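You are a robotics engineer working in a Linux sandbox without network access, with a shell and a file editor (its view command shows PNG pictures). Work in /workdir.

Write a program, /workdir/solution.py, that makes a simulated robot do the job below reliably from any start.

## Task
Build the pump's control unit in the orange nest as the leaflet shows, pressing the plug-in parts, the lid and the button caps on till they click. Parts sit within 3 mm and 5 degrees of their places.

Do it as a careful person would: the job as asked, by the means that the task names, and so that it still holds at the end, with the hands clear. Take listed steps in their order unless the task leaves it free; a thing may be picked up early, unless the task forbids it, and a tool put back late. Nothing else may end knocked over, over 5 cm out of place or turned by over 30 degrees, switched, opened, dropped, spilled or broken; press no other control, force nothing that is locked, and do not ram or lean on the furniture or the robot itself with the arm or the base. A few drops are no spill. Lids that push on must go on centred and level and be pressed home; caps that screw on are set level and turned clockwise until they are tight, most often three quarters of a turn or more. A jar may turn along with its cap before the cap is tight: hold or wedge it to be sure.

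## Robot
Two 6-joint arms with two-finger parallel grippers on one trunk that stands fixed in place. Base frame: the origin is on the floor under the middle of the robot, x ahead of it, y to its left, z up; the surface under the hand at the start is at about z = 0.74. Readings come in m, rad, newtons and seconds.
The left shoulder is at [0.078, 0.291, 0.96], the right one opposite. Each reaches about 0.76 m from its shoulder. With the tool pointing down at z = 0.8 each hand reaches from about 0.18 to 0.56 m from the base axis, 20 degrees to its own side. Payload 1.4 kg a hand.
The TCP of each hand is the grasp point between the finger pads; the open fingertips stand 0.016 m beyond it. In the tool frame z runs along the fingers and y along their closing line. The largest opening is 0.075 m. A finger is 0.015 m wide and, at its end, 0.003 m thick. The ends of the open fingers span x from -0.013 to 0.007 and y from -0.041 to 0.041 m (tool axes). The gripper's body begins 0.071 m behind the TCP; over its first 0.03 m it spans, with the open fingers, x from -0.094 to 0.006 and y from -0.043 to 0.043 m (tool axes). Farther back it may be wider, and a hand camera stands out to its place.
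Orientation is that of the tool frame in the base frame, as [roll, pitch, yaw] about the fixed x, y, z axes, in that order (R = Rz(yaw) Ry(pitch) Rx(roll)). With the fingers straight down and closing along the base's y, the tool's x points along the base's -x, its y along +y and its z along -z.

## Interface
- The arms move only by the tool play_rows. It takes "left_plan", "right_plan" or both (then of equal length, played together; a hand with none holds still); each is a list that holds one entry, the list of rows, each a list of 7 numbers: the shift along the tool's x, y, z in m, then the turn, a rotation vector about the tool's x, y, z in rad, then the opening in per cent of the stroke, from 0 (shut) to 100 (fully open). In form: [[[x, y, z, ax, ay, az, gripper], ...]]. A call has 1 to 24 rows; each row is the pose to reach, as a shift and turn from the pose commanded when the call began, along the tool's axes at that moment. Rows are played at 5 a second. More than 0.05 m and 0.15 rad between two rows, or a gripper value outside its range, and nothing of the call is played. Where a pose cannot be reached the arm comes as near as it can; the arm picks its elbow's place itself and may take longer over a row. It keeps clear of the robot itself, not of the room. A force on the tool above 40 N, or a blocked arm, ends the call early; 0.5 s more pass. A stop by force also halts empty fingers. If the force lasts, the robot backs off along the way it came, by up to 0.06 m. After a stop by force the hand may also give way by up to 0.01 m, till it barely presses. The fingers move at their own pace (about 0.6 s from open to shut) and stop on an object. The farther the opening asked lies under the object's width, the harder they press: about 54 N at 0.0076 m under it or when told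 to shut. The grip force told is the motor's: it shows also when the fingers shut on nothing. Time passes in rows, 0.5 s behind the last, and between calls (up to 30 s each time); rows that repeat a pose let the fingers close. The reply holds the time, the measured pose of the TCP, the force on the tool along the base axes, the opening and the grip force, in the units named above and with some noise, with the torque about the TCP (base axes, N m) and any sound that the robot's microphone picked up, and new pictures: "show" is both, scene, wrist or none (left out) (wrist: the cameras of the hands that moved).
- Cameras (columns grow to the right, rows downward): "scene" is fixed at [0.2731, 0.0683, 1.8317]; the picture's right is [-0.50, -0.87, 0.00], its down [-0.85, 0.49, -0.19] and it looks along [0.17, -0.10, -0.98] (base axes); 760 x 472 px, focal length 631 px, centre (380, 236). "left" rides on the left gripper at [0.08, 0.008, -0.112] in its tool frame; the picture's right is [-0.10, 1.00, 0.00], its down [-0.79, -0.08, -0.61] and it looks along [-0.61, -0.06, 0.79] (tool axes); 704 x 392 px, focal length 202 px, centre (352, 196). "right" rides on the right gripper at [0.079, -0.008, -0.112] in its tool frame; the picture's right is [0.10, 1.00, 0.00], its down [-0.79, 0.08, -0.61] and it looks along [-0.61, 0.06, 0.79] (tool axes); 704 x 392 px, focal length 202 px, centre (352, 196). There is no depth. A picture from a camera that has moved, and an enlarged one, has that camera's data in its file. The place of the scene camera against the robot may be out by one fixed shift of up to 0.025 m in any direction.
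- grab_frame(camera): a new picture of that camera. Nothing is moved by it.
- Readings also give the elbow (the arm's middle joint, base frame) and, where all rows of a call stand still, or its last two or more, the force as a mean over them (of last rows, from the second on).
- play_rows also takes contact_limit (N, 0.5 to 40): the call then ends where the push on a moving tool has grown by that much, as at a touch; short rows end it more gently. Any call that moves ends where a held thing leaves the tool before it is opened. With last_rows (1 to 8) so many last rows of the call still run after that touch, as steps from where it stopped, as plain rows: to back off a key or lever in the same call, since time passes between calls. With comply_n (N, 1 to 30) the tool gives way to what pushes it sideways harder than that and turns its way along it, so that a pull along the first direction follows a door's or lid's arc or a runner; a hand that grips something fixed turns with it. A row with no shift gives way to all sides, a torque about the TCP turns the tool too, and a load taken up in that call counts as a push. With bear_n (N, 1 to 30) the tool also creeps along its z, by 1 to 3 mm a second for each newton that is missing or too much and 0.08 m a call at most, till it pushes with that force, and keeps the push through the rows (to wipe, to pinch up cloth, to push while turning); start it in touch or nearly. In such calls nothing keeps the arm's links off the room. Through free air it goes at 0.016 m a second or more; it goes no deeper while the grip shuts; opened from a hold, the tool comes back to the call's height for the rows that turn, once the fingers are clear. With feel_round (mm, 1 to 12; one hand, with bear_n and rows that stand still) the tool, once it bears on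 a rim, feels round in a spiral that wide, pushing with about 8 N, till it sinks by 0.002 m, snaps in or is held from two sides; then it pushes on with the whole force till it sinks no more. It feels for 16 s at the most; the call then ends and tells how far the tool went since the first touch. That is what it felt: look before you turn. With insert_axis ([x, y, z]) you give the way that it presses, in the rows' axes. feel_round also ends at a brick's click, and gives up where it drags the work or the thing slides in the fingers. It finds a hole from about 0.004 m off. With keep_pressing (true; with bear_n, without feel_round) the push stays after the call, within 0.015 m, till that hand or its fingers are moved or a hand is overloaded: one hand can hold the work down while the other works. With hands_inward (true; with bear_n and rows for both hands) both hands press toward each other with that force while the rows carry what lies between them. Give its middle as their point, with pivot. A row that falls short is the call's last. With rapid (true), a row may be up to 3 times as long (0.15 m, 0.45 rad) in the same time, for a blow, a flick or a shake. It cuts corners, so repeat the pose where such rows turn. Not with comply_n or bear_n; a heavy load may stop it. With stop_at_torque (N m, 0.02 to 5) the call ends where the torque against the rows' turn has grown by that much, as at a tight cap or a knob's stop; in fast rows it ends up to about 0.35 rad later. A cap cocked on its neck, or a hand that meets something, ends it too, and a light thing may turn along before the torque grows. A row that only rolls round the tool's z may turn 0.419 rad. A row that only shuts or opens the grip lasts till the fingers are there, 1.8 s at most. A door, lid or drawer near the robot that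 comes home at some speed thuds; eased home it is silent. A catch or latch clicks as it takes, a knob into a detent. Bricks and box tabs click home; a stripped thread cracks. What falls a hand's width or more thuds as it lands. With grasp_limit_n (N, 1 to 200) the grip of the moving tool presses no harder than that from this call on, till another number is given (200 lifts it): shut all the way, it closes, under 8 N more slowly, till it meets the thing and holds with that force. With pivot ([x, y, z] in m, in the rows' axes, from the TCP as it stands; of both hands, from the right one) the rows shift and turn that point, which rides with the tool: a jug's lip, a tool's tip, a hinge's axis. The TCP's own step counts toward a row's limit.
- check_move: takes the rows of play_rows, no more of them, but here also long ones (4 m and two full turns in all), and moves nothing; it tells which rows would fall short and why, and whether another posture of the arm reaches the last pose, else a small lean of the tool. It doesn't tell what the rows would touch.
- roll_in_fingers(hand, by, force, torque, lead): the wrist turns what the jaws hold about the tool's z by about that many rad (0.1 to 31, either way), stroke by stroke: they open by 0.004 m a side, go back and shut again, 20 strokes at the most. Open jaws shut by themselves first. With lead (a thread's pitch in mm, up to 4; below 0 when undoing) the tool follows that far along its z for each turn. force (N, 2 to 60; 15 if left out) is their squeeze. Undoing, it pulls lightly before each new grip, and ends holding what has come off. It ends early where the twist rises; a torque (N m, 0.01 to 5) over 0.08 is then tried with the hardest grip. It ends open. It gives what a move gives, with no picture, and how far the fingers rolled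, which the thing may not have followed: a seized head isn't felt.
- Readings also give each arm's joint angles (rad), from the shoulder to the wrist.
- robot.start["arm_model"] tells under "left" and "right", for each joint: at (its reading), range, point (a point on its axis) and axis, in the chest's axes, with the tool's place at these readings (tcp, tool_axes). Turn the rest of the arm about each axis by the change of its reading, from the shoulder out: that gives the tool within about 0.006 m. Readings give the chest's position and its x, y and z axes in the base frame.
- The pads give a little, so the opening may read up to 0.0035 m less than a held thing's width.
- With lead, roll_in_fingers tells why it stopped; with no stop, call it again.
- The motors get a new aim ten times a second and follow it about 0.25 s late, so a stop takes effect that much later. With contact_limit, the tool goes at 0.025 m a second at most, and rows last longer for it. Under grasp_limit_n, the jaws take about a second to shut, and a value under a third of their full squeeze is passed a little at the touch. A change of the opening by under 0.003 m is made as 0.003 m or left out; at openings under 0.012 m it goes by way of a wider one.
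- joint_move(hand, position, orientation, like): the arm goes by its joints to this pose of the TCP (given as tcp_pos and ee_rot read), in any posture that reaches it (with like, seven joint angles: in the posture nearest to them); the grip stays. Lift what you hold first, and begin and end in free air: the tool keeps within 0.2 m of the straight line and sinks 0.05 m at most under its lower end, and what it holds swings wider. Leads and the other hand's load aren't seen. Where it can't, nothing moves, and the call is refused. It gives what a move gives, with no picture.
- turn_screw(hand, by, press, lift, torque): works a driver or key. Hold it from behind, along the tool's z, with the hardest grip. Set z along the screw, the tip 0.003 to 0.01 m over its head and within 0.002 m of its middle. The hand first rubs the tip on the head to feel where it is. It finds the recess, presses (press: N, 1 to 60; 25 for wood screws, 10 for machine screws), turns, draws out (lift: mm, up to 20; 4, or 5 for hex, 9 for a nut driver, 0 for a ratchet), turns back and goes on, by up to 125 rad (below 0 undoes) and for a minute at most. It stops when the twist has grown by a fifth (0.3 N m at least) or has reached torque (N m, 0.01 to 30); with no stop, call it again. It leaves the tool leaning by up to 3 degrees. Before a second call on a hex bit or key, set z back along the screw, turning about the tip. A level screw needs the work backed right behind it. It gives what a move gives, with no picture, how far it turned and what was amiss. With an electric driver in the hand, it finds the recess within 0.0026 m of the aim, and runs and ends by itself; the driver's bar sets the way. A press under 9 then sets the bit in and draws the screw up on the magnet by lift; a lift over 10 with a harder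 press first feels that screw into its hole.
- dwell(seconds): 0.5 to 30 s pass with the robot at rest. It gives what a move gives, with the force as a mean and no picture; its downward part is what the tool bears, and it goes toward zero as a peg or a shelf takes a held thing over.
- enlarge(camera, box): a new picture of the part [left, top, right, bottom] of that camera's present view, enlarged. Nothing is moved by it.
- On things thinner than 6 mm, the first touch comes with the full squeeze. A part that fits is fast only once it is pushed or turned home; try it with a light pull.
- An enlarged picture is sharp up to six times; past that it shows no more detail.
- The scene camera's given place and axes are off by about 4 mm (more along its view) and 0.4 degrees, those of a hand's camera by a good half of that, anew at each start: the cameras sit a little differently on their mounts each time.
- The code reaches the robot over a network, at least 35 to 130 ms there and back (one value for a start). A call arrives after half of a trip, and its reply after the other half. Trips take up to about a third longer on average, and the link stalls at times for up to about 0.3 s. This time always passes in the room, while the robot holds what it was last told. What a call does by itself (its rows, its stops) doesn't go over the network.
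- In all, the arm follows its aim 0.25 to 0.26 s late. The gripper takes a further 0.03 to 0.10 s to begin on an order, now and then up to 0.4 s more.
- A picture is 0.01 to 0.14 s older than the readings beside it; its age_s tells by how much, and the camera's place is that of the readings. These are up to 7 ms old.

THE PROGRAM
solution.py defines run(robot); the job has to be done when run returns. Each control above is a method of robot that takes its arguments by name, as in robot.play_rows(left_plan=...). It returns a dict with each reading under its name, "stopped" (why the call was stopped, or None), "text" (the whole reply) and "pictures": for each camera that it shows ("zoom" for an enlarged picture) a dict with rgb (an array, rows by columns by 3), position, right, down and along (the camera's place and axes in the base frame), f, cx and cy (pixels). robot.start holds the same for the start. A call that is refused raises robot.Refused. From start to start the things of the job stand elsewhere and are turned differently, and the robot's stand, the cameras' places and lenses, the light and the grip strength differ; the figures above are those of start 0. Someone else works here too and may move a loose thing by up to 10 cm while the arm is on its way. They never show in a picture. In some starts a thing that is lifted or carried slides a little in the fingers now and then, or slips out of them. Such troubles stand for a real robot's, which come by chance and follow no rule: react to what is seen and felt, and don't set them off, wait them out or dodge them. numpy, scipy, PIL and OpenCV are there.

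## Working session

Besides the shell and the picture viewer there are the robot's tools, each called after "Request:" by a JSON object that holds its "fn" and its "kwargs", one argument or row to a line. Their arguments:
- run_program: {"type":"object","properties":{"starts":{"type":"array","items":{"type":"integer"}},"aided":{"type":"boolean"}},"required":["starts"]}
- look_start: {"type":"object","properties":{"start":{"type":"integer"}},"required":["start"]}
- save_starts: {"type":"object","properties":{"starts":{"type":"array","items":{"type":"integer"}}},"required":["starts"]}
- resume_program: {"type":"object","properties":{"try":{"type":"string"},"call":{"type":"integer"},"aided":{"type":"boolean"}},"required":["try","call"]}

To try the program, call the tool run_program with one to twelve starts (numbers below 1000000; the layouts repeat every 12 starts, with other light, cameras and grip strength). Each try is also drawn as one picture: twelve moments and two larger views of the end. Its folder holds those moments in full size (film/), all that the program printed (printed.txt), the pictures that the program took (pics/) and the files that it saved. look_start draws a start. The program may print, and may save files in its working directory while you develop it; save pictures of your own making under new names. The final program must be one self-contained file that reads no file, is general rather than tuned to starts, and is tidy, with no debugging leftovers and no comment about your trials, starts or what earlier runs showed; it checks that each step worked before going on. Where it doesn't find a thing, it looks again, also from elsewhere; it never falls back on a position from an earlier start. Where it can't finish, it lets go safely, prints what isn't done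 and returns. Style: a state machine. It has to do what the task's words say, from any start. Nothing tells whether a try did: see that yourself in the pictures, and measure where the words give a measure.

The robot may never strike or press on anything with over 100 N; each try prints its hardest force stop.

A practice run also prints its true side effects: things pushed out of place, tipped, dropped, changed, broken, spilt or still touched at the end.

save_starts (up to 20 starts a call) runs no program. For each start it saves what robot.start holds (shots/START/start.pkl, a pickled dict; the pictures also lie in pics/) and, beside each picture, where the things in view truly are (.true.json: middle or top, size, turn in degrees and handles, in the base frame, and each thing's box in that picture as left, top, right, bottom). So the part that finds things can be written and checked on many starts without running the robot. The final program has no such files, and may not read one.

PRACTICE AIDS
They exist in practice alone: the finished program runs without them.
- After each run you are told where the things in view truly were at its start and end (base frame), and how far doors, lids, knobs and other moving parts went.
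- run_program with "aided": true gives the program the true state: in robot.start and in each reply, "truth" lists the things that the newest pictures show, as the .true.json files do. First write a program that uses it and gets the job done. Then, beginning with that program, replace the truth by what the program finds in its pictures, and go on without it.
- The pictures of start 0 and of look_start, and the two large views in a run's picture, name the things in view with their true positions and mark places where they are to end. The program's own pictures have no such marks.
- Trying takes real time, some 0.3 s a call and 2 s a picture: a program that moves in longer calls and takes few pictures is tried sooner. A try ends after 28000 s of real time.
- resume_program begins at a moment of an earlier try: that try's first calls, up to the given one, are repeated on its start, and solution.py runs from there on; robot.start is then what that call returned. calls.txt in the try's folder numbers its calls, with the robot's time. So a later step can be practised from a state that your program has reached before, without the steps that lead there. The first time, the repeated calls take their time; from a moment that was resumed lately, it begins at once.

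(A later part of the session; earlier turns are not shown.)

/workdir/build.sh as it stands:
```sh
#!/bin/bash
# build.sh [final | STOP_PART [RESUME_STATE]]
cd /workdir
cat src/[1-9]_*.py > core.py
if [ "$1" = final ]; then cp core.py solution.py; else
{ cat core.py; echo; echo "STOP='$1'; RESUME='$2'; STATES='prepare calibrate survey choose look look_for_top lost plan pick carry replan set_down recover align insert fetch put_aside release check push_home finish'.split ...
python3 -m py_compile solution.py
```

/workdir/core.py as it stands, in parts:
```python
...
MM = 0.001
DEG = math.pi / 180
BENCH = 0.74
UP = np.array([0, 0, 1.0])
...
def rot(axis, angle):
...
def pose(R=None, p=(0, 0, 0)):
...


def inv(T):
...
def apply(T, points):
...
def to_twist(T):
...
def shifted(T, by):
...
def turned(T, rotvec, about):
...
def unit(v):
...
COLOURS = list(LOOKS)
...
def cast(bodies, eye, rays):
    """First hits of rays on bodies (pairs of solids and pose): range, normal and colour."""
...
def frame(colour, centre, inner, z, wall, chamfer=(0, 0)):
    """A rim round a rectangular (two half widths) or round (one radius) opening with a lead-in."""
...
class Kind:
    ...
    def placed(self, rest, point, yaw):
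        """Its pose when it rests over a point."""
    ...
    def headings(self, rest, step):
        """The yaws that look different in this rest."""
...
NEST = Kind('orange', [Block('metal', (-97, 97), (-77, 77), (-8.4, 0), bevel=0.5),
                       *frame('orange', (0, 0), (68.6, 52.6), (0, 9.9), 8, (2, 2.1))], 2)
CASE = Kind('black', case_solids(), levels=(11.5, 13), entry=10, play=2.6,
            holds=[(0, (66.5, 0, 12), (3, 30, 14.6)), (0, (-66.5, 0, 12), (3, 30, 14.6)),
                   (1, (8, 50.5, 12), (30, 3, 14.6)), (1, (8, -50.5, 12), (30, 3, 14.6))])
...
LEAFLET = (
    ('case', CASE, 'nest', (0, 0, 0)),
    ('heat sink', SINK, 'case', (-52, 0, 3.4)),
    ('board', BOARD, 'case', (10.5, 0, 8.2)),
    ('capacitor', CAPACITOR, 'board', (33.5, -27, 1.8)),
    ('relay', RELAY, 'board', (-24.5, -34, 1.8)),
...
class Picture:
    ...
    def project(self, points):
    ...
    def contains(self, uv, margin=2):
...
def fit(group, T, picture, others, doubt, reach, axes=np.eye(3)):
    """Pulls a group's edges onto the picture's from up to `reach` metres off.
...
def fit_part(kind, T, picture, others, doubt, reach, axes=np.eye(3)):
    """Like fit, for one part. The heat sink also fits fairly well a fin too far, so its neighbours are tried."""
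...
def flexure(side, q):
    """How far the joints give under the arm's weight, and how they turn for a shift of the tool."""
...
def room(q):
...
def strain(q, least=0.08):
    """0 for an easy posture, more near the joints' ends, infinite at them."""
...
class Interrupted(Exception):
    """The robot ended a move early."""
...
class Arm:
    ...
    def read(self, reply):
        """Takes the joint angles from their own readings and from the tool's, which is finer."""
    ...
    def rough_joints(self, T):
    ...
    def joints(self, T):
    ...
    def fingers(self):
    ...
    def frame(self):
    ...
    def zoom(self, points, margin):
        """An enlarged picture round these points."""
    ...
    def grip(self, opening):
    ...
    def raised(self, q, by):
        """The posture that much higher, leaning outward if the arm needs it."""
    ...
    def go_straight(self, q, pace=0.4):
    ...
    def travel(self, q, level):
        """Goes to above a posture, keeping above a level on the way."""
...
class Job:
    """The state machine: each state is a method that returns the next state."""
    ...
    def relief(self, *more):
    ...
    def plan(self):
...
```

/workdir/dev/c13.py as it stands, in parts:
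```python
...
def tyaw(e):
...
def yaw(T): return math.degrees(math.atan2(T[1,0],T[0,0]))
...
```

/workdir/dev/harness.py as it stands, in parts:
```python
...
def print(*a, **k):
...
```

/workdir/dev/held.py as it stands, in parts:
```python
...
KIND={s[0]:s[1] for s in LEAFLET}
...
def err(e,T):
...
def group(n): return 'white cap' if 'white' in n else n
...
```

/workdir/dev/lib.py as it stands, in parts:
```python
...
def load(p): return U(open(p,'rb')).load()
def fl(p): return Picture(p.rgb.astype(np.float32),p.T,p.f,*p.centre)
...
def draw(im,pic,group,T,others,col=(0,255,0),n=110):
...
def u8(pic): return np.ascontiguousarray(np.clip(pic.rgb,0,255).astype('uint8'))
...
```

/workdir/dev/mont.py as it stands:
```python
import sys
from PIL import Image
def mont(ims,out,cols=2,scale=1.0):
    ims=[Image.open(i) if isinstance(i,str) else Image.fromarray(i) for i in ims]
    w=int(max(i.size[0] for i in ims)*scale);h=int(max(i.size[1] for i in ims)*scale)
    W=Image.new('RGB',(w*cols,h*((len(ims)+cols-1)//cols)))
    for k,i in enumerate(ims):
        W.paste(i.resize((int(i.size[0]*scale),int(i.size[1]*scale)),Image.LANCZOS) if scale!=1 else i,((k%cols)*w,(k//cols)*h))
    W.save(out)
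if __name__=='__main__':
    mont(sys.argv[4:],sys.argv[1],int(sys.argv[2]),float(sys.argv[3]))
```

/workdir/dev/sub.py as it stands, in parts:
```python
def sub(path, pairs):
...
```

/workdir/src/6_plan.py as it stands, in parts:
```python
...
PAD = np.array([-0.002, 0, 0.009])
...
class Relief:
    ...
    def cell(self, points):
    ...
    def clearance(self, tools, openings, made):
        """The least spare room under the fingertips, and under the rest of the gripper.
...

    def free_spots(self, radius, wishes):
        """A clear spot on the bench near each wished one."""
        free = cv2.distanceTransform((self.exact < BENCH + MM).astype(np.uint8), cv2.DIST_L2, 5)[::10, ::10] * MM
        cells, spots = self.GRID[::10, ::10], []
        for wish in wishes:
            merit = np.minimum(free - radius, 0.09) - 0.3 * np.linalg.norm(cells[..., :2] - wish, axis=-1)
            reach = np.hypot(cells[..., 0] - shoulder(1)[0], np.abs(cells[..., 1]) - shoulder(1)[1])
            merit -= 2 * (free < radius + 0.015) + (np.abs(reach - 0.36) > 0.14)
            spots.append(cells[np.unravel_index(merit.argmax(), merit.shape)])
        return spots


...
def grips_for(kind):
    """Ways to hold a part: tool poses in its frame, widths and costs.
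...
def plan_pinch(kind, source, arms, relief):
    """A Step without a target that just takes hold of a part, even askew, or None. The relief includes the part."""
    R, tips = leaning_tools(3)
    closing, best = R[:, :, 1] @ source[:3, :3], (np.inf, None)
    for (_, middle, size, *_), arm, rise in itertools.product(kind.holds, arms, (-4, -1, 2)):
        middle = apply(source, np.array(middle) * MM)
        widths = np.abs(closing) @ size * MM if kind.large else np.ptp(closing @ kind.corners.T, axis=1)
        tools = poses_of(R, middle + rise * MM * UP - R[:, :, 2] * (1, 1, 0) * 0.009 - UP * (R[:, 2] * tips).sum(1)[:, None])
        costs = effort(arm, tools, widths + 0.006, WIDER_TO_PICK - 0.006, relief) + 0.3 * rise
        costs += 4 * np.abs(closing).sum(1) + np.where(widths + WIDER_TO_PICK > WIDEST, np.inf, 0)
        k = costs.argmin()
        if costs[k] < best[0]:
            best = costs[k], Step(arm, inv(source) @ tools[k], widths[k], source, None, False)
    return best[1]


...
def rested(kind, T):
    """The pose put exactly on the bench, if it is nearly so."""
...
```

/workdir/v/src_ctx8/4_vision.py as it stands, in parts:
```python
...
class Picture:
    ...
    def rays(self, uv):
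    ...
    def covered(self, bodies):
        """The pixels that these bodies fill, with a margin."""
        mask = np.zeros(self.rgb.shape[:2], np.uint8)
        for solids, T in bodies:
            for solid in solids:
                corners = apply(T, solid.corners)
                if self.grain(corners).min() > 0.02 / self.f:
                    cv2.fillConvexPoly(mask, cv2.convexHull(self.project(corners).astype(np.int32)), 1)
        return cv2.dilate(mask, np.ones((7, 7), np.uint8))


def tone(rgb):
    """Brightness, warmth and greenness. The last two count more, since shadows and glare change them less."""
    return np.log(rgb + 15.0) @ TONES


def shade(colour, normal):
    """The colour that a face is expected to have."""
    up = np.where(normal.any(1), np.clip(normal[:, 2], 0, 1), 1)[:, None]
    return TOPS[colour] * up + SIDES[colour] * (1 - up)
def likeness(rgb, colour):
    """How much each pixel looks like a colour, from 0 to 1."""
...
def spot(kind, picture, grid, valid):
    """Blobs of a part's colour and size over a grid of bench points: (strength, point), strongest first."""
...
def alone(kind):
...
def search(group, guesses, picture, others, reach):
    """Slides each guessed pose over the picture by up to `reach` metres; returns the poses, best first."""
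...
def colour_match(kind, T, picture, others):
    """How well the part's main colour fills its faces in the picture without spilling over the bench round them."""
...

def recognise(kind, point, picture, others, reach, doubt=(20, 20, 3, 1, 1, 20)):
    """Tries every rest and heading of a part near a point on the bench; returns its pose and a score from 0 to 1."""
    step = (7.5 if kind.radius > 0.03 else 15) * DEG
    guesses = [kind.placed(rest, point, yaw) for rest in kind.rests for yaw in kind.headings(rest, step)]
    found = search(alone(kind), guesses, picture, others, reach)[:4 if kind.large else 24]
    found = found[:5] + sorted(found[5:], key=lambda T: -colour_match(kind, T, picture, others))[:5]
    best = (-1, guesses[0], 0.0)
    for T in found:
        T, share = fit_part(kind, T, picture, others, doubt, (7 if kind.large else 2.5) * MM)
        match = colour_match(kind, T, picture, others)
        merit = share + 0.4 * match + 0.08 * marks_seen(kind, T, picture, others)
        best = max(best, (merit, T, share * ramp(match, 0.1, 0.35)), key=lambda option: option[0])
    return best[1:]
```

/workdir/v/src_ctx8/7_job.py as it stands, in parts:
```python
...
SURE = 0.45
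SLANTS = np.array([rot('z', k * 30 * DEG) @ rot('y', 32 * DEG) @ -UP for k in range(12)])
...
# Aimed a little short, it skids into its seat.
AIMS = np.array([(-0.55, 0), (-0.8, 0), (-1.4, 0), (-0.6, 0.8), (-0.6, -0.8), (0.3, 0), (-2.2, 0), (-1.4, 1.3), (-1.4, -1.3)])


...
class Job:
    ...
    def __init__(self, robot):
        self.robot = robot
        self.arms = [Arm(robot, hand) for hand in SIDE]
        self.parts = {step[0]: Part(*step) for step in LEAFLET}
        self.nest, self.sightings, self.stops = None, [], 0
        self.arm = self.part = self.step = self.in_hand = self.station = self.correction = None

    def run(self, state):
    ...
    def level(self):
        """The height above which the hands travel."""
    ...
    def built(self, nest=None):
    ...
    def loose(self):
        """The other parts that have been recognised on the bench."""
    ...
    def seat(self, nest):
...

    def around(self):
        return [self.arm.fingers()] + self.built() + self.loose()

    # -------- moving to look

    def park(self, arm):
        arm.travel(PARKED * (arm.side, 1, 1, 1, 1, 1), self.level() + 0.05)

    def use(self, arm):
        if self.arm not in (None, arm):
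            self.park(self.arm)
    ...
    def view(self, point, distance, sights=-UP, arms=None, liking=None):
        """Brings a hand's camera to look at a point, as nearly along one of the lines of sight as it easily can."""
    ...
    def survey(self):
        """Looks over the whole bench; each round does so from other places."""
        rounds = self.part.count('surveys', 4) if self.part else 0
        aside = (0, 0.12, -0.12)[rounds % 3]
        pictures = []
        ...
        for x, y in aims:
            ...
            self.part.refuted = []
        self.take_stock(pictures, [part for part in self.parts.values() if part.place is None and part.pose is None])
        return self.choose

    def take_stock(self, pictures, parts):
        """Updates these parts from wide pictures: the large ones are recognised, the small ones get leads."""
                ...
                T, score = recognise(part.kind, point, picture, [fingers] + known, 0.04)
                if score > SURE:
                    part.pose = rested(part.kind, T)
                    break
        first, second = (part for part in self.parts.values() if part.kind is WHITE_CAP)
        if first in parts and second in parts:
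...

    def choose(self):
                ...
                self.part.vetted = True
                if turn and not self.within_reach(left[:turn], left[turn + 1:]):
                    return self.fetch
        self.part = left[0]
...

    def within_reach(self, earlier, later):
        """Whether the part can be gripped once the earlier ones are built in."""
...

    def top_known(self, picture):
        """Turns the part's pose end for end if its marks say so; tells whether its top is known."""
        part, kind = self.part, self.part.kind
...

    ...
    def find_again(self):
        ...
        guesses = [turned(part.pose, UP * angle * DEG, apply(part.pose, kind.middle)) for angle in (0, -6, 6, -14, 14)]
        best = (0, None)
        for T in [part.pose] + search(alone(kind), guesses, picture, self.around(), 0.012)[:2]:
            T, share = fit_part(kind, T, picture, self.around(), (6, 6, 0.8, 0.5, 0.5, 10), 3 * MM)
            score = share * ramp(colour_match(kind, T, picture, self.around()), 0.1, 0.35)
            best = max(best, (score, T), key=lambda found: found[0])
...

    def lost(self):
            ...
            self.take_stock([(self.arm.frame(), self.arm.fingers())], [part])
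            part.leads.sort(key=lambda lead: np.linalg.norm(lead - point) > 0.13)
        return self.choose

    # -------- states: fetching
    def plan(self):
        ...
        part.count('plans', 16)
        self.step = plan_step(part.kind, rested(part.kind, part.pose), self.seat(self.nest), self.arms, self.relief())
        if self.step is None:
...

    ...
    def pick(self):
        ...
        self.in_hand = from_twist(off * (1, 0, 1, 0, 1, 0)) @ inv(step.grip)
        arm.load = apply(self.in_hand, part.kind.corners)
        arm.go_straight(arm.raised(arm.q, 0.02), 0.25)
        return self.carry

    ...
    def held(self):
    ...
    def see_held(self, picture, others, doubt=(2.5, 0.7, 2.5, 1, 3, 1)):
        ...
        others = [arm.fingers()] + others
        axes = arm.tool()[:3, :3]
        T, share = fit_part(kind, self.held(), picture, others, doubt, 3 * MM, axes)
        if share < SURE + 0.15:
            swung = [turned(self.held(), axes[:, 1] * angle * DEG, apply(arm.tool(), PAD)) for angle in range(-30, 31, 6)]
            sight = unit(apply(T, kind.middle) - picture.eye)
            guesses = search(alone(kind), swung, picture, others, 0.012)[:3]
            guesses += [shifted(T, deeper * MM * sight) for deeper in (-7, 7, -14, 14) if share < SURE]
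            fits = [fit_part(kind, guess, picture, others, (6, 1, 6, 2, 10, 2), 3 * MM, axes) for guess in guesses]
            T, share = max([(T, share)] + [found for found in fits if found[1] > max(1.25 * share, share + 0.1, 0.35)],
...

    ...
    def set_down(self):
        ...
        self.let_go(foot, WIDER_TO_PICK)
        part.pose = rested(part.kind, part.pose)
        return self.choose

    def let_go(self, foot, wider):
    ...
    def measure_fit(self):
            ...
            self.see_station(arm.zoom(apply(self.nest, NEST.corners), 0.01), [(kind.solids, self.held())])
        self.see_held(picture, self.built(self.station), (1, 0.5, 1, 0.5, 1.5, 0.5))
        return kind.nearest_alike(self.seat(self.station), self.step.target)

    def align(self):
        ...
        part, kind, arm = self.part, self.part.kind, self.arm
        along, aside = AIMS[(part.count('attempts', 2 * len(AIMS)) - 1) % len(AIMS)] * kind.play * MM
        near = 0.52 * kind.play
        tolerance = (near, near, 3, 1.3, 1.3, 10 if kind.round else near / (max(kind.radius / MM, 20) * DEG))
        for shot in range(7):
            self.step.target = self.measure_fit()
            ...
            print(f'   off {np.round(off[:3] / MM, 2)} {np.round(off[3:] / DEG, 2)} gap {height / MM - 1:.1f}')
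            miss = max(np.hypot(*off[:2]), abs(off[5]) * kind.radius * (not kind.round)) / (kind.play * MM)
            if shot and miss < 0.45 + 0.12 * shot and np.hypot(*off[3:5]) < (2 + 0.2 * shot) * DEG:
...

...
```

```bash
cd /workdir/dev; python3 - <<'E'
from lib import *
job=load(sorted(glob.glob('/workdir/runs/025_start43/state_07[6-9]*.pkl'))[2])[0]
for p in job.parts.values():
    if p.place is None: print(p.name,p.pose is not None and p.pose[:3,3],p.leads)
print(job.nest[:3,3])
kind=job.part.kind;R=job.relief()
T=kind.placed(kind.rests[1],(0.38,0.1,BENCH),0)
grips,w,c=grips_for(kind)
tools=(T@kind.turns[:,None]@grips).reshape(-1,4,4);W=np.tile(w,24)
ok=(abs(tools[:,2,1])<0.2)&(tools[:,2,2]<-0.9);tools=tools[ok];W=W[ok]
tips,rest=R.clearance(tools,W+0.015,np.zeros(len(W),bool))
print(len(tools),(tips>=0).sum(),(rest>=0).sum(),tips.max(),[np.isfinite(strain(a.rough_joints(tools))).sum() for a in job.arms])
print((R.exact[240:330:6,800:900:6]-BENCH)*1000//1)
E
```

```text
yellow cap [0.38 0.09 0.75] [array([0.34, 0.06, 0.74])]
first white cap [0.36 0.11 0.74] [array([ 0.45, -0.08,  0.74]), array([ 0.71, -0.01,  0.74]), array([0.31, 0.32, 0.74])]
second white cap [ 0.45 -0.08  0.74] [array([ 0.71, -0.01,  0.74]), array([0.31, 0.32, 0.74]), array([0.37, 0.11, 0.74])]
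[0.52 0.1  0.75]
352 44 344 0.0036171333203997014 [np.int64(256), np.int64(80)]
[[ 0.  0.  0.  0.  0.  0.  0.  0.  0.  0.  0.  0.  0.  0.  0.  0.  0.]
 [ 0.  0.  0.  0.  0.  0.  0.  0.  0.  0.  0.  0.  0.  0.  0.  0.  0.]
 [ 0.  0.  0.  0.  0.  0.  0.  0.  0.  0.  0.  0.  0.  0.  0.  0.  0.]
 [ 0.  0.  0.  0.  0.  0.  0.  0.  0. 11. 10.  0.  0.  0.  0.  0.  0.]
 [ 0.  0.  0.  0.  0.  0.  0.  0.  0. 11. 11.  0.  0.  0.  0.  0.  0.]
 [ 0.  0.  0.  0.  0.  0.  0.  0.  0. 11. 11.  0.  0.  0.  0.  0.  0.]
 [ 0.  0.  0.  0.  0.  0.  0.  0.  0.  0.  0.  0.  0.  0.  0.  0.  0.]
 [ 0.  0.  0.  0.  0.  0.  0.  0.  0.  0.  0.  0.  0.  0.  0.  0.  0.]
 [ 0.  0.  0.  0.  0.  0.  0.  0.  0.  0.  0.  0.  0.  0.  0.  0.  0.]
 [ 0.  0.  0.  0.  0.  0.  0.  0.  0.  0.  0.  0.  0.  0.  0.  0.  0.]
 [ 0.  0.  0.  0.  0.  0.  0.  0.  0.  0.  0.  0.  0.  0.  0.  0.  0.]
 [ 0.  0.  0.  0.  0.  0.  0.  0.  0.  0.  0.  0.  0.  0.  0.  0.  0.]
 [ 0.  0.  0.  0.  0.  0.  0.  0.  0.  0.  0.  0.  0.  0.  0.  0.  0.]
 [ 0.  0.  0.  0.  0.  0.  0.  0.  0.  0.  0.  0.  0.  0.  0.  0.  0.]
 [ 0.  0.  0.  0.  0.  0.  0.  0.  0.  0.  0.  0.  0.  0.  0.  0.  0.]]
```

```bash
cd /workdir/dev; cat > c16.py <<'E'
from c13 import *
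def job(e):
    if 'cap' in e['name'] and e['name']!='capacitor': ty=0
    else: ty=tyaw(e) if e['name']!='capacitor' else 0
    tool=e['others'][0][1];n=e['picked'][:3,:3].T@tool[:3,1];T=e['T0'];out=[]
    T=turned(T,np.cross(T[:3,:3]@n,tool[:3,1]),apply(tool,PAD))
    for d in (0.5,0.3,0.15):
        F,sh=fit_part(KIND[e['name']],T,fl(e['pic']),e['others'],(1,0.5,1,d,1.5,d),3*MM,e['axes'])
        out.append([w(yaw(F)-ty),*err(e,F),sh])
    return out
if __name__=='__main__':
    with mp.Pool(2) as p: R=np.array(p.map(job,D))
    for n in dict.fromkeys(group(s[0]) for s in LEAFLET):
        r=R[[group(e['name'])==n for e in D]]
        print(f'{n:13s}',' | '.join(f'yaw {np.sqrt((r[:,k,0]**2).mean()):.2f} max {abs(r[:,k,0]).max():.1f} pos {np.sqrt((r[:,k,1:4]**2).mean(0))} s{r[:,k,4].mean():.2f}' for k in range(3)))
E
time python3 c16.py 025
```

```text
case          yaw 0.30 max 0.8 pos [1.17 0.77 0.54] s0.52 | yaw 0.29 max 0.7 pos [1.11 0.74 0.54] s0.50 | yaw 0.26 max 0.5 pos [1.06 0.72 0.54] s0.47
heat sink     yaw 0.26 max 0.6 pos [0.42 0.6  0.37] s0.58 | yaw 0.26 max 0.6 pos [0.42 0.6  0.37] s0.58 | yaw 0.25 max 0.5 pos [0.41 0.6  0.38] s0.58
board         yaw 0.28 max 0.7 pos [0.89 0.49 0.51] s0.55 | yaw 0.28 max 0.7 pos [0.89 0.49 0.51] s0.55 | yaw 0.28 max 0.6 pos [0.89 0.49 0.52] s0.55
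capacitor     yaw 28.17 max 45.0 pos [1.28 0.7  0.65] s0.59 | yaw 28.17 max 45.0 pos [1.28 0.7  0.64] s0.59 | yaw 28.17 max 45.0 pos [1.29 0.7  0.63] s0.59
relay         yaw 0.60 max 1.4 pos [1.04 0.45 0.37] s0.50 | yaw 0.49 max 1.1 pos [0.95 0.45 0.36] s0.49 | yaw 0.41 max 0.8 pos [0.98 0.45 0.36] s0.48
fuse carrier  yaw 0.59 max 1.2 pos [1.16 0.47 0.59] s0.45 | yaw 0.44 max 1.1 pos [1.09 0.47 0.57] s0.44 | yaw 0.36 max 1.0 pos [1.1  0.47 0.57] s0.44
display       yaw 0.35 max 0.9 pos [1.03 0.5  0.46] s0.46 | yaw 0.32 max 0.8 pos [1.04 0.5  0.46] s0.46 | yaw 0.31 max 0.8 pos [1.06 0.5  0.47] s0.45
lid           yaw 0.41 max 1.0 pos [1.51 0.68 1.19] s0.75 | yaw 0.41 max 1.0 pos [1.51 0.68 1.19] s0.74 | yaw 0.41 max 1.0 pos [1.51 0.68 1.19] s0.74
red cap       yaw 21.23 max 44.3 pos [0.93 0.69 0.58] s0.58 | yaw 21.23 max 44.3 pos [0.9  0.69 0.58] s0.57 | yaw 21.23 max 44.3 pos [0.91 0.69 0.58] s0.57
yellow cap    yaw 21.18 max 31.2 pos [1.82 0.5  0.78] s0.56 | yaw 21.18 max 31.2 pos [1.87 0.5  0.79] s0.56 | yaw 21.18 max 31.2 pos [1.87 0.5  0.79] s0.56
white cap     yaw 24.40 max 44.4 pos [0.73 0.65 0.75] s0.58 | yaw 24.40 max 44.4 pos [0.74 0.65 0.74] s0.58 | yaw 24.40 max 44.4 pos [0.74 0.65 0.74] s0.58
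real	0m58.322s
user	1m43.650s
sys	0m3.002s
```

```bash
cd /workdir/dev; cat > ed9.py <<'E'
from sub import sub
sub('src/4_vision.py',[
("""def tone(rgb):""","""def tone(rgb):"""),
("""        return cv2.dilate(mask, np.ones((7, 7), np.uint8))
""","""        return cv2.dilate(mask, np.ones((7, 7), np.uint8))

    def coloured_by(self, bodies, colour):
        \"\"\"The pixels in which these bodies show a colour, in light or in shadow, with a margin.\"\"\"
        v, u = np.nonzero(self.covered(bodies))
        _, normal, hit = cast(bodies, self.eye, self.rays(np.c_[u, v] + 0.5))
        drawn = (shade(hit, normal) * np.array([1, 0.6])[:, None, None]).astype(np.float32)
        mask = np.zeros(self.rgb.shape[:2], np.uint8)
        mask[v, u] = (likeness(drawn, colour).max(0) > 0.3) & (hit != COLOURS.index('bench'))
        return cv2.dilate(mask, np.ones((3, 3), np.uint8))
"""),
("""def recognise(kind, point, picture, others, reach, doubt=(20, 20, 3, 1, 1, 20)):
    \"\"\"Tries every rest and heading of a part near a point on the bench; returns its pose and a score from 0 to 1.\"\"\"
    step = (7.5 if kind.radius > 0.03 else 15) * DEG
    guesses = [kind.placed(rest, point, yaw) for rest in kind.rests for yaw in kind.headings(rest, step)]
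    found = search(alone(kind), guesses, picture, others, reach)[:4 if kind.large else 24]
    found = found[:5] + sorted(found[5:], key=lambda T: -colour_match(kind, T, picture, others))[:5]
""","""def recognise(kind, point, picture, others, reach, doubt=(20, 20, 3, 1, 1, 20), tilts=np.zeros((1, 3))):
    \"\"\"Tries every rest, heading and tilt of a part that lies near a point; returns its pose and a score from 0 to 1.\"\"\"
    step, more = (7.5 if kind.radius > 0.03 else 15) * DEG, 1 + (len(tilts) > 1)
    guesses = [kind.placed(rest, point, yaw) for rest in kind.rests for yaw in kind.headings(rest, step)]
    guesses = [turned(T, tilt, apply(T, kind.middle)) for T in guesses for tilt in tilts]
    found = search(alone(kind), guesses, picture, others, reach)[:(4 if kind.large else 24) * more ** 2]
    found = found[:5 * more] + sorted(found[5 * more:], key=lambda T: -colour_match(kind, T, picture, others))[:5 * more]
"""),
])
sub('src/7_job.py',[
("""AIMS = np.array([(-0.55, 0), (-0.8, 0), (-1.4, 0), (-0.6, 0.8), (-0.6, -0.8), (0.3, 0), (-2.2, 0), (-1.4, 1.3), (-1.4, -1.3)])
""","""AIMS = np.array([(-0.55, 0), (-0.8, 0), (-1.4, 0), (-0.6, 0.8), (-0.6, -0.8), (0.3, 0), (-2.2, 0)])
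TILTS = np.array([rot('z', k * 2 * math.pi / count)[0] * angle * DEG
                  for angle, count in ((0, 1), (15, 6), (31, 12)) for k in range(count)])
"""),
("""        self.arm = self.part = self.step = self.in_hand = self.station = self.correction = None
""","""        self.arm = self.part = self.step = self.in_hand = self.pinched = self.station = self.correction = None
        self.aims = []
"""),
("""    def around(self):
        return [self.arm.fingers()] + self.built() + self.loose()
""","""    def around(self):
        return [self.arm.fingers()] + self.built() + self.loose()

    def on_nest(self, kind, T):
        \"\"\"Whether a loose part lies on the nest or on what is in it, so that it may lie at any height and slant.\"\"\"
        return (np.abs(apply(inv(self.nest) @ T, kind.corners)[:, :2]) < NEST.hi[:2]).all(1).any()

    def lying(self, kind, T):
        return T if self.on_nest(kind, T) else rested(kind, T)
"""),
("""        self.take_stock(pictures, [part for part in self.parts.values() if part.place is None and part.pose is None])
        return self.choose
""","""        self.take_stock(pictures, [part for part in self.parts.values() if part.place is None and part.pose is None])
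        return self.search_nest if self.part and 'carries' in self.part.tries else self.choose
"""),
("""                if score > SURE:
                    part.pose = rested(part.kind, T)
                    break
""","""                if score > SURE and not self.on_nest(part.kind, T):
                    part.pose = rested(part.kind, T)
                    break
"""),
("""                if turn and not self.within_reach(left[:turn], left[turn + 1:]):
""","""                if turn and (self.on_nest(self.part.kind, self.part.pose) or not self.within_reach(left[:turn], left[turn + 1:])):
"""),
("""            if score > SURE:
                part.pose, part.refuted, part.vetted, part.faith = rested(kind, T), [], False, 0.0
                return self.choose if self.top_known(picture) else self.look_for_top
""","""            if score > SURE:
                return self.found(T, picture)
"""),
("""    def top_known(self, picture):
""","""    def search_nest(self):
        \"\"\"Looks for a part that may have fallen onto the nest, by its colour where nothing there should have it.\"\"\"
        part, kind, relief = self.part, self.part.kind, self.relief()
        near = np.linalg.norm(relief.GRID[::2, ::2] - self.nest[:3, 3], axis=-1) < 0.14
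        rows, columns = np.ix_(near.any(1), near.any(0))
        grid = relief.GRID[::2, ::2][rows, columns] + (self.level() - BENCH - 0.05) * UP
        sights = unit(SLANTS - 0.6 * UP)
        for _ in range(3 if part.pose is None else 0):
            if not self.view(self.nest[:3, 3], 0.28, sights):
                break
            wide = self.arm.frame()
            valid = (1 - wide.covered([self.arm.fingers()] + self.loose())) * (1 - wide.coloured_by(self.built(), kind.colour))
            for _, point in [lead for lead in spot(kind, wide, grid, valid) if lead[0] > 0.08][:2]:
                picture = self.arm.zoom(point[None], kind.radius + 0.025)
                point = relief.under(point, picture.eye, kind)
                T, score = recognise(kind, point, picture, self.around(), 0.6 * kind.radius + 0.008, (20, 20, 10, 10, 10, 20), TILTS)
                if score > SURE:
                    return self.found(T, picture)
            sights = sights[np.argsort(sights @ (self.nest[:3, 3] - wide.eye))[:-4]]
        return self.choose

    def found(self, T, picture):
        part = self.part
        part.pose, part.refuted, part.vetted, part.faith = self.lying(part.kind, T), [], False, 0.0
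        return self.choose if self.top_known(picture) else self.look_for_top

    def top_known(self, picture):
"""),
("""        best = (0, None)
        for T in [part.pose] + search(alone(kind), guesses, picture, self.around(), 0.012)[:2]:
            T, share = fit_part(kind, T, picture, self.around(), (6, 6, 0.8, 0.5, 0.5, 10), 3 * MM)
""","""        best, doubt = (0, None), (6, 6, 4, 5, 5, 10) if self.on_nest(kind, part.pose) else (6, 6, 0.8, 0.5, 0.5, 10)
        for T in [part.pose] + search(alone(kind), guesses, picture, self.around(), 0.012)[:2]:
            T, share = fit_part(kind, T, picture, self.around(), doubt, 3 * MM)
"""),
("""            part.leads.sort(key=lambda lead: np.linalg.norm(lead - point) > 0.13)
        return self.choose
""","""            part.leads.sort(key=lambda lead: np.linalg.norm(lead - point) > 0.13)
        return self.search_nest if np.linalg.norm(point - self.nest[:3, 3]) < 0.11 + part.kind.radius else self.choose
"""),
("""rested(part.kind, part.pose), self.seat(self.nest)""","""self.lying(part.kind, part.pose), self.seat(self.nest)"""),
("""        arm.load = apply(self.in_hand, part.kind.corners)
        arm.go_straight(arm.raised(arm.q, 0.02), 0.25)
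""","""        arm.load, self.pinched, self.aims = apply(self.in_hand, part.kind.corners), step.grip[:3, 1], list(AIMS)
        arm.go_straight(arm.raised(arm.q, 0.02), 0.25)
"""),
("""        axes = arm.tool()[:3, :3]
        T, share = fit_part(kind, self.held(), picture, others, doubt, 3 * MM, axes)
        if share < SURE + 0.15:
            swung = [turned(self.held(), axes[:, 1] * angle * DEG, apply(arm.tool(), PAD)) for angle in range(-30, 31, 6)]
""","""        axes, pad, expected = arm.tool()[:3, :3], apply(arm.tool(), PAD), self.held()
        # A small part stays flat on the pads; a large one may hang a little askew.
        give = np.ones(6) if kind.large else np.array([1, 1, 1, 0.3, 1, 0.3])
        if not kind.large:
            expected = turned(expected, np.cross(expected[:3, :3] @ self.pinched, axes[:, 1]), pad)
        T, share = fit_part(kind, expected, picture, others, doubt * give, 3 * MM, axes)
        if share < SURE + 0.15:
            swung = [turned(expected, axes[:, 1] * angle * DEG, pad) for angle in range(-30, 31, 6)]
"""),
("""(6, 1, 6, 2, 10, 2), 3 * MM, axes)""","""(6, 1, 6, 1.5, 10, 1.5) * give, 3 * MM, axes)"""),
("""self.built(self.station), (1, 0.5, 1, 0.5, 1.5, 0.5))""","""self.built(self.station), (1, 0.5, 1, 0.7, 1.5, 0.7))"""),
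("""        along, aside = AIMS[(part.count('attempts', 2 * len(AIMS)) - 1) % len(AIMS)] * kind.play * MM
        near = 0.52 * kind.play
        tolerance = (near, near, 3, 1.3, 1.3, 10 if kind.round else near / (max(kind.radius / MM, 20) * DEG))
""","""        part.count('attempts', 4 * len(AIMS))
        if not self.aims:
            return self.put_aside
        along, aside = self.aims.pop(0) * kind.play * MM
        near, lever = 0.52 * kind.play, max(kind.radius, 0.032)
        tolerance = (near, near, 3, 1.3, 1.3, 10 if kind.round else near * MM / (lever * DEG))
"""),
("""abs(off[5]) * kind.radius * (not kind.round))""","""abs(off[5]) * lever * (not kind.round))"""),
("""        part.pose = rested(part.kind, part.pose)
        return self.choose
""","""        part.pose = rested(part.kind, part.pose)
        return self.choose
"""),
])
sub('src/6_plan.py',[
("""    def free_spots(self, radius, wishes):
""","""    def under(self, point, eye, kind):
        \"\"\"What a part lies on, if its middle is seen in line with a point.\"\"\"
        reach, half = int(0.7 * kind.radius / MM), (kind.hi - kind.lo).min() / 2
        middles = eye + np.outer(np.arange(BENCH + 0.06 + half, BENCH, -2 * MM) - eye[2], (point - eye) / (point - eye)[2])
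        for middle, (i, j) in zip(middles, self.cell(middles)):
            if middle[2] - half <= np.percentile(self.exact[i - reach:i + reach, j - reach:j + reach], 75):
                break
        return middle - half * UP

    def free_spots(self, radius, wishes):
"""),
("""itertools.product(kind.holds, arms, (-4, -1, 2))""","""itertools.product(kind.holds, arms, (-4, -1, 2))"""),
])
E
python3 ed9.py; cd ..; sed -i "s/look_for_top lost plan/look_for_top search_nest lost plan/" build.sh; ./build.sh; cat dev/sub.py; ls dev/e*.py; tail -30 dev/e$(ls dev | grep -E '^e[0-9]+.py' | sed 's/[^0-9]//g' | sort -n | tail -1).py
```

```text
def sub(path, pairs):
    path='/workdir/'+path
    s=open(path).read()
    for a,b in pairs:
        assert s.count(a)==1,(path,a,s.count(a))
        s=s.replace(a,b)
    open(path,'w').write(s)
dev/e1.py
dev/e2.py
dev/e3.py
dev/e4.py
dev/e5.py
dev/ed9.py
dev/ex1.py
dev/ex2.py
dev/ex3.py
dev/ex4.py
dev/ex5.py
dev/ex6.py
dev/ex7.py
dev/ex8.py
    turn = np.linalg.solve(J, [0, 0, 0, 0, 0, 1.0]) * twist * DEG
    path = [aim]
    for k in range(4 * cycles):
        a = k * math.pi / 2
        path.append(aim + turn * (1, 1, -1, -1)[k % 4] + side * (math.cos(a * .7) * J[0] + math.sin(a * .7) * J[1]) / STIFFNESS)
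    arm.play(path + [aim, aim])
_align = Job.align
def insert(self):
    part, kind, arm = self.part, self.part.kind, self.arm
    arm.aim = arm.aim - getattr(arm, 'bias', 0); arm.bias = 0
    offsets = [(0, 0), (1, 0), (-1, 0), (0, 1), (0, -1), (0, 0), (1, 1), (-1, -1), (1, -1), (-1, 1), (-.5, .5), (-2, 0), (0, 2), (-1, 1), (-.5, .5), (0, 0)]
    for trial, o in enumerate(offsets):
        if trial:
            part.tries['attempts'] = 0; self.correction = np.r_[o, 0] * MM; kind.play = 1.7
            _align(self)
        arm.heard, foot = '', self.in_hand[:3, 3]
        line = f'TRIAL {trial} {o} hover {truth_now("relay")}'
        arm.lower(foot, (self.held() - self.step.target)[2, 3] - kind.entry + 8 * MM)
        off = to_twist(inv(self.measure_fit()) @ self.held())
        line += f' low {truth_now("relay")} seen {np.round(off[:3] / MM, 1)} {np.round(off[3:] / DEG, 1)}'
        for force, twist, side in ((4, 3, 0), (8, 3, 0), (4, 3, 1.5)) if trial % 2 == 0 else ((8, 0, 0), (4, 0, 2), (4, 3, 0), (4, 3, 1.5)):
            if DEV['truth']['relay'][-1][1]['centre'][2] < 0.774: break
            wiggle(arm, foot, force, twist, side, 4 if twist or side else 1)
            line += f' | {force},{twist},{side}: {truth_now("relay")}'
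        print(line, 'snap' in arm.heard)
        if 'snap' in arm.heard: break
        arm.press(foot, 0.5, 0.3)
        arm.go_straight(arm.raised(arm.q, 0.014), 0.2)
    raise GiveUp('end')
Job.insert = insert
```

```bash
cd /workdir; sed -i 's/itertools.product(kind.holds, arms, (-4, -1, 2))/itertools.product(kind.holds, arms, (-4, -1, 2, 4))/' src/6_plan.py; cat > dev/e6.py <<'E'

import os
LIMIT, PART_LIMIT = 2900, 480
_START = int(os.getcwd().split('start')[-1]) if 'start' in os.getcwd() else 0
_rng = np.random.default_rng(_START)
_carry = Job.carry
def carry(self):
    part, step, arm = self.part, self.step, self.arm
    k = list(self.parts).index(part.name)
    if step.final and (k + _START) % 3 == 0 and not part.tries.get('forced'):
        part.tries['forced'] = 1
        part.count('carries', 30)
        for _ in range(20):
            q = arm.joints(shifted(step.target, np.r_[_rng.uniform(-0.04, 0.03), _rng.uniform(-0.04, 0.04), 0]) @ inv(self.in_hand))
            if room(q).min() > 0.05: break
        arm.travel(q, self.level())
        print('FORCED DROP', part.name)
        arm.grip(step.width + 0.02)
        raise Interrupted('forced')
    return _carry(self)
Job.carry = carry
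E
EXP=e6 ./build.sh; cd dev; cat > c17.py <<'E'
# offline test of search_nest pieces on run 025 start 39
from lib import *
import time
print(sorted(os.path.basename(f) for f in glob.glob('/workdir/runs/025_start39/*_0[01]*.pkl'))[-42:])
E
python3 c17.py | cut -c1-900; grep -n -A8 "carry case" ../runs/025_start39/trace.txt | head -20
```

```text
['state_0100.pkl', 'state_0102.pkl', 'state_0105.pkl', 'state_0118.pkl', 'state_0133.pkl', 'state_0147.pkl', 'state_0160.pkl', 'wide_0000.pkl', 'wide_0004.pkl', 'wide_0028.pkl', 'wide_0049.pkl', 'wide_0051.pkl', 'wide_0053.pkl', 'wide_0055.pkl', 'wide_0058.pkl', 'wide_0061.pkl', 'wide_0102.pkl', 'wide_0105.pkl', 'wide_0107.pkl', 'wide_0109.pkl', 'wide_0111.pkl', 'wide_0114.pkl', 'wide_0116.pkl', 'wide_0118.pkl', 'wide_0121.pkl', 'wide_0123.pkl', 'wide_0125.pkl', 'wide_0127.pkl', 'wide_0130.pkl', 'wide_0133.pkl', 'wide_0135.pkl', 'wide_0137.pkl', 'wide_0139.pkl', 'wide_0142.pkl', 'wide_0144.pkl', 'wide_0147.pkl', 'wide_0149.pkl', 'wide_0151.pkl', 'wide_0153.pkl', 'wide_0156.pkl', 'wide_0158.pkl', 'wide_0160.pkl']
58:[91 214s 313r] carry case
59-      fit 94 see_held/black=0.78
60-[94 220s 321r] align case
61-   off [ -8.57 -18.89   0.84] [-4.53  2.53  0.19] gap 40.2
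62-      > 97 stopped in row 5 (left hand): the held thing left the tool; the commanded pose is now the measured one
63-move interrupted: stopped in row 5 (left hand): the held thing left the tool; the commanded pose is now the measured one
64-      fit 95 see_station/metal=0.83 see_held/black=0.79
65-[97 223s 326r] recover case
66-[100 227s 329r] lost case
```

```bash
cd /workdir/dev; cat > c17.py <<'E'
from lib import *
import time
job=load('/workdir/runs/025_start39/state_0102.pkl')[0]
wide,fingers=load('/workdir/runs/025_start39/wide_0102.pkl');wide=fl(wide)
job.view=lambda *a,**k:True
job.arm.frame=lambda:wide
job.arm.zoom=lambda *a:wide
job.arm.fingers=lambda:fingers
job.part.pose=None;t=time.time()
nxt=job.search_nest();print(nxt.__name__,time.time()-t)
T=job.part.pose;print(apply(T,job.part.kind.middle),np.degrees(np.arccos(T[2,2])),np.degrees(np.arctan2(T[1,0],T[0,0])))
log=pickle.load(open('/workdir/runs/025_start39/log.pkl','rb'))[0]
print([t for t in log[101][3]['truth'] if 'case' in t['name']])
st=job.plan();print(st.__name__,job.step.final,job.step.arm.hand)
print(plan_pinch(CASE,T,job.arms,job.relief((CASE.solids,T))).width)
cv2.imwrite('/workdir/v/o.png',cv2.resize(draw(u8(wide),wide,alone(CASE),T,[fingers],n=40),None,fx=2,fy=2)[...,::-1])
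E
python3 c17.py
```

```text
choose 62.835538148880005Traceback (most recent call last):
  File "/workdir/dev/c17.py", line 11, in <module>
    T=job.part.pose;print(apply(T,job.part.kind.middle),np.degrees(np.arccos(T[2,2])),np.degrees(np.arctan2(T[1,0],T[0,0])))
                          ~~~~~^^^^^^^^^^^^^^^^^^^^^^^^
  File "/workdir/core.py", line 48, in apply
    return np.asarray(points) @ T[:3, :3].T + T[:3, 3]
                                ~^^^^^^^^
TypeError: 'NoneType' object is not subscriptable
```

```bash
cd /workdir/dev; cat > c17.py <<'E'
from lib import *
import time
job=load('/workdir/runs/025_start39/state_0102.pkl')[0]
wide,fingers=load('/workdir/runs/025_start39/wide_0102.pkl');wide=fl(wide)
log=pickle.load(open('/workdir/runs/025_start39/log.pkl','rb'))[0]
print([t for t in log[101][3]['truth'] if 'case' in t['name']])
kind=CASE;relief=job.relief()
near = np.linalg.norm(relief.GRID[::2, ::2] - job.nest[:3, 3], axis=-1) < 0.14
rows, columns = np.ix_(near.any(1), near.any(0))
grid = relief.GRID[::2, ::2][rows, columns] + (job.level() - BENCH - 0.05) * UP
valid = (1 - wide.covered([fingers] + job.loose())) * (1 - wide.coloured_by(job.built(), kind.colour))
L=spot(kind,wide,grid,valid);print(L)
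p=relief.under(L[0][1],wide.eye,kind);print(p)
t=time.time();T,s=recognise(kind,p,wide,[fingers]+job.built(),0.6*kind.radius+0.008,(20,20,10,10,10,20),TILTS);print(time.time()-t,s,colour_match(kind,T,wide,[fingers]+job.built()))
print(apply(T,job.part.kind.middle),np.degrees(np.arccos(T[2,2])),np.degrees(np.arctan2(T[1,0],T[0,0])))
im=np.vstack([draw(u8(wide),wide,alone(CASE),T,[fingers],n=20),u8(wide)*valid[...,None]])
cv2.imwrite('/workdir/v/o.png',cv2.resize(im,None,fx=1.3,fy=1.3)[...,::-1])
E
python3 c17.py
```

```text
[{'name': 'black case', 'centre': [0.499, 0.09, 0.768], 'size': [0.136, 0.104, 0.02], 'yaw': -94.0, 'tilt': 0, 'foot_top_z': [0.758, 0.778]}]
[(np.float32(0.15999281), array([0.44, 0.08, 0.77]))]
[0.44 0.08 0.75]
15.013885498046875 0.44472332111478924 0.9356622407578924
[0.48 0.09 0.76] 2.006359854716222 -93.3867868338776
```

View /workdir/v/o.png

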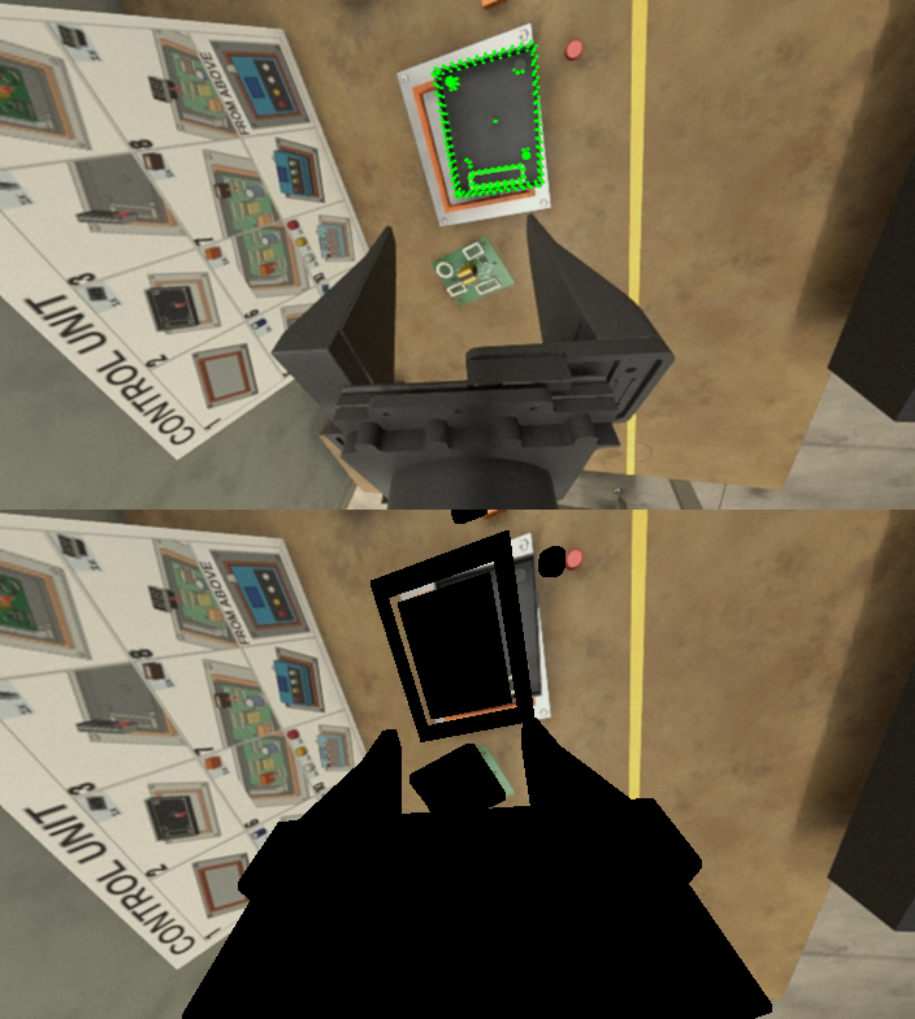

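```bash
cd /workdir/dev; python3 - <<'E'
from lib import *
job=load('/workdir/runs/025_start39/state_0102.pkl')[0];arm=job.arm
log=pickle.load(open('/workdir/runs/025_start39/log.pkl','rb'))[0]
wide,fingers=load('/workdir/runs/025_start39/wide_0102.pkl')
print(np.degrees(arm.q),np.degrees(arm.aim),np.degrees(arm.offsets),arm.shift*1000)
for l in log[97:103]:
    if arm.hand+'_joint angles' in l[3]:
        arm.read(l[3]);print(l[0],l[1],np.degrees(arm.q),l[3]['clock'],len(l[2].get('left_plan',[[]])[0]))
    else: print(l[0],l[1],l[3].keys())
q=job.arm.q
print(np.degrees(flexure(arm.side,q)[1]@arm.shift),np.degrees(flexure(arm.side,q)[0]))
for a,q,s in job.sightings:
    if a is arm: print(np.degrees(q).round(),to_twist(inv(job.nest)@a.tool(q)@a.mount@s)*1000)
E
sed -n 1,12p ../runs/025_start39/trace.txt | cut -c1-200; grep -E "^       (left|right|nest)" ../runs/025_start39/trace.txt
```

```text
[ -9.76  30.59  72.63  64.78 -13.99  93.46] [ -9.5   29.59  73.37  64.45 -14.17  92.92] [ 0.01 -2.21  0.81  3.93  1.43 -2.05] [18.33 -5.89 -8.19]
98 play_rows [-14.53  68.7   36.49  68.7  -12.19 107.3 ] 224.6 4
99 play_rows [-14.51  68.99  35.9   69.06 -12.2  107.22] 226.0 4
100 play_rows [-14.57  68.5   33.95  71.48 -12.19 107.25] 227.4 4
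101 play_rows [ -9.74  30.56  72.7   64.8  -13.99  93.37] 229.7 8
102 grab_frame dict_keys(['stopped', 'taken', 'truth'])
103 play_rows [-34.4   33.14  76.34  64.89   8.64  65.72] 234.2 11
[ 0.74  4.65 -5.46  0.69 -0.07 -0.75] [ 0.    0.95  0.15  0.12 -0.13 -0.  ]
[-12.  43.  58.  70. -12.  93.] [ 0.23 -0.49 -0.68 -2.6  -2.63 -1.78]
[-36.   1. 162. -37.   8. -95.] [-0.6   0.35  0.51 -0.12 -2.41  2.96]
[-46.  36.  95.  35.  24. -80.] [ 0.11  0.36  0.04 -1.42 -4.45 -0.1 ]
[ -4.   6. 131.   9. -22.  90.] [-0.27  0.01 -0.65  3.67  2.96  1.6 ]
[-36.  57.  48.  71.   9. -60.] [-0.   -0.45  0.12 -6.19 -0.95 -2.47]
[  8.  35.  96.  41. -41.  70.] [ 0.1   0.43 -0.56  0.29  2.74  0.11]
[-30.  26. 101.  33.  21.  99.] [ 0.34 -0.29  1.17 -3.36 -8.67 -0.35]
[0 0s 0r] prepare 
[2 3s 3r] calibrate 
      fit 6 recognise/metal=0.78
      fit 7 find_fingers/hidden=0.61
      fit 10 sight_nest/metal=0.71
      fit 13 sight_nest/metal=0.80
      fit 15 sight_nest/metal=0.67
      fit 18 sight_nest/metal=0.75
      fit 21 sight_nest/metal=0.71
      fit 24 sight_nest/metal=0.84
      fit 30 recognise/metal=0.74
      fit 31 find_fingers/hidden=0.65
       left [ 0.01 -2.21  0.81  3.93  1.43 -2.05] [-0.46 -1.02  0.6   2.7  -1.26 -0.33]
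       right [ 0.26 -2.22  0.75  3.99 -1.03 -2.18] [ 1.79 -0.19 -0.06  0.66  5.18 -1.16]
       nest [519.64  99.74 748.4 ] -89.7 14 rms [0.38 0.44 0.63] [0.19 0.19 0.13]
```

```bash
cd /workdir/dev; cat > c18.py <<'E'
from lib import *
import multiprocessing as mp
def one(s):
    d=f'/workdir/runs/025_start{s}';job=load(sorted(glob.glob(d+'/state_*'))[-1])[0];out=[]
    log={l[0]:l for l in pickle.load(open(d+'/log.pkl','rb'))[0]}
    for f in sorted(glob.glob(d+'/wide_*'))[3:]:
        c=int(f[-8:-4]);w,fing=load(f);w=fl(w)
        uv=w.project(apply(job.nest,NEST.corners))
        if not w.contains(uv).all() or uv[:,1].max()>200: continue
        T=search(alone(NEST),[job.nest],w,[fing],0.04)[0];T,sh=fit(alone(NEST),T,w,[fing],(20,20,1,.3,.3,2),6*MM)
        l=log[c-1];n=len((l[2].get('left_plan') or l[2].get('right_plan') or [[]])[0])
        out.append(f'{c}:{np.linalg.norm((T-job.nest)[:3,3])/MM:.0f}({sh:.1f},{n}r)')
    return f'{s} '+' '.join(out)
if __name__=='__main__':
    with mp.Pool(2) as p: print('\n'.join(p.map(one,range(36,48))))
E
python3 c18.py; ls ../runs/025_start39/pics | sed -n 40,60p
```

```text
36 
37 58:3(0.7,9r)
38 
39 49:3(0.6,14r) 102:21(0.3,8r)
40 
41 236:1(0.4,8r) 252:1(0.4,12r)
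42 57:3(0.6,9r) 352:1(0.4,9r)
43 57:4(0.6,12r) 533:2(0.4,8r)
44 57:9(0.6,8r)
45 456:3(0.3,18r)
46 49:5(0.6,16r)
47 
059_zoom.png
062_zoom.json
062_zoom.png
064_left.json
064_left.png
067_left.json
067_left.png
069_left.json
069_left.png
071_left.json
071_left.png
075_right.json
075_right.png
079_left.json
079_left.png
082_zoom.json
082_zoom.png
087_zoom.json
087_zoom.png
090_zoom.json
090_zoom.png
```

```bash
cd /workdir/runs/025_start39; ls pics | grep json | tr '\n' ' ' | cut -c1-1200; echo; for f in $(ls pics/*_left.json | tail -22 | head -6); do echo $f $(cat $f | tr -d ' \n' | cut -c1-420); done; sed -n 98,104p calls.txt | cut -c1-200
```

```text
000_left.json 000_right.json 000_scene.json 005_right.json 007_zoom.json 008_zoom.json 012_zoom.json 016_zoom.json 019_zoom.json 023_zoom.json 027_zoom.json 031_zoom.json 037_left.json 039_zoom.json 040_zoom.json 044_zoom.json 047_zoom.json 051_zoom.json 055_zoom.json 059_zoom.json 062_zoom.json 064_left.json 067_left.json 069_left.json 071_left.json 075_right.json 079_left.json 082_zoom.json 087_zoom.json 090_zoom.json 092_zoom.json 094_zoom.json 096_zoom.json 099_zoom.json 101_zoom.json 103_zoom.json 108_zoom.json 118_zoom.json 119_zoom.json 127_left.json 130_zoom.json 131_left.json 133_left.json 135_left.json 137_left.json 141_right.json 143_right.json 145_right.json 149_left.json 151_left.json 153_left.json 155_left.json 159_right.json 162_left.json 164_left.json 166_left.json 169_left.json 172_right.json 174_right.json 178_left.json 180_left.json 182_left.json 184_left.json 187_right.json 190_right.json 192_right.json 

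pics/064_left.json {"position":[0.4006,0.3894,1.0461],"right":[0.1448,0.9847,0.0966],"down":[0.4875,-0.1559,0.8591],"along":[0.8611,-0.0773,-0.5027],"f":202.4,"cx":352.0,"cy":196.0,"age_s":0.028}
pics/067_left.json {"position":[0.2235,0.3918,1.0949],"right":[0.0213,0.9996,0.0147],"down":[0.7096,-0.0255,0.7042],"along":[0.7044,-0.0046,-0.7098],"f":202.4,"cx":352.0,"cy":196.0,"age_s":0.024}
pics/069_left.json {"position":[0.234,0.1562,1.1044],"right":[-0.0571,0.9752,-0.2136],"down":[0.8021,0.1722,0.5718],"along":[0.5944,-0.1386,-0.7921],"f":202.4,"cx":352.0,"cy":196.0,"age_s":0.032}
pics/071_left.json {"position":[0.2352,-0.0619,1.0742],"right":[0.1121,0.8999,-0.4213],"down":[0.7635,0.1934,0.6161],"along":[0.636,-0.3907,-0.6655],"f":202.4,"cx":352.0,"cy":196.0,"age_s":0.047}
pics/079_left.json {"position":[0.3832,0.163,1.0149],"right":[0.1677,0.9778,-0.126],"down":[0.4008,0.0491,0.9149],"along":[0.9007,-0.2039,-0.3836],"f":202.4,"cx":352.0,"cy":196.0,"age_s":0.045}
pics/127_left.json {"position":[0.4575,0.0966,1.0956],"right":[-0.9553,0.2011,-0.2166],"down":[0.101,0.9108,0.4003],"along":[0.2777,0.3605,-0.8904],"f":202.4,"cx":352.0,"cy":196.0,"age_s":0.025}
98 224.6 s play_rows
99 226.0 s play_rows
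100 227.4 s play_rows
101 229.7 s play_rows
102 229.9 s grab_frame
103 234.2 s play_rows
104 234.3 s enlarge
```

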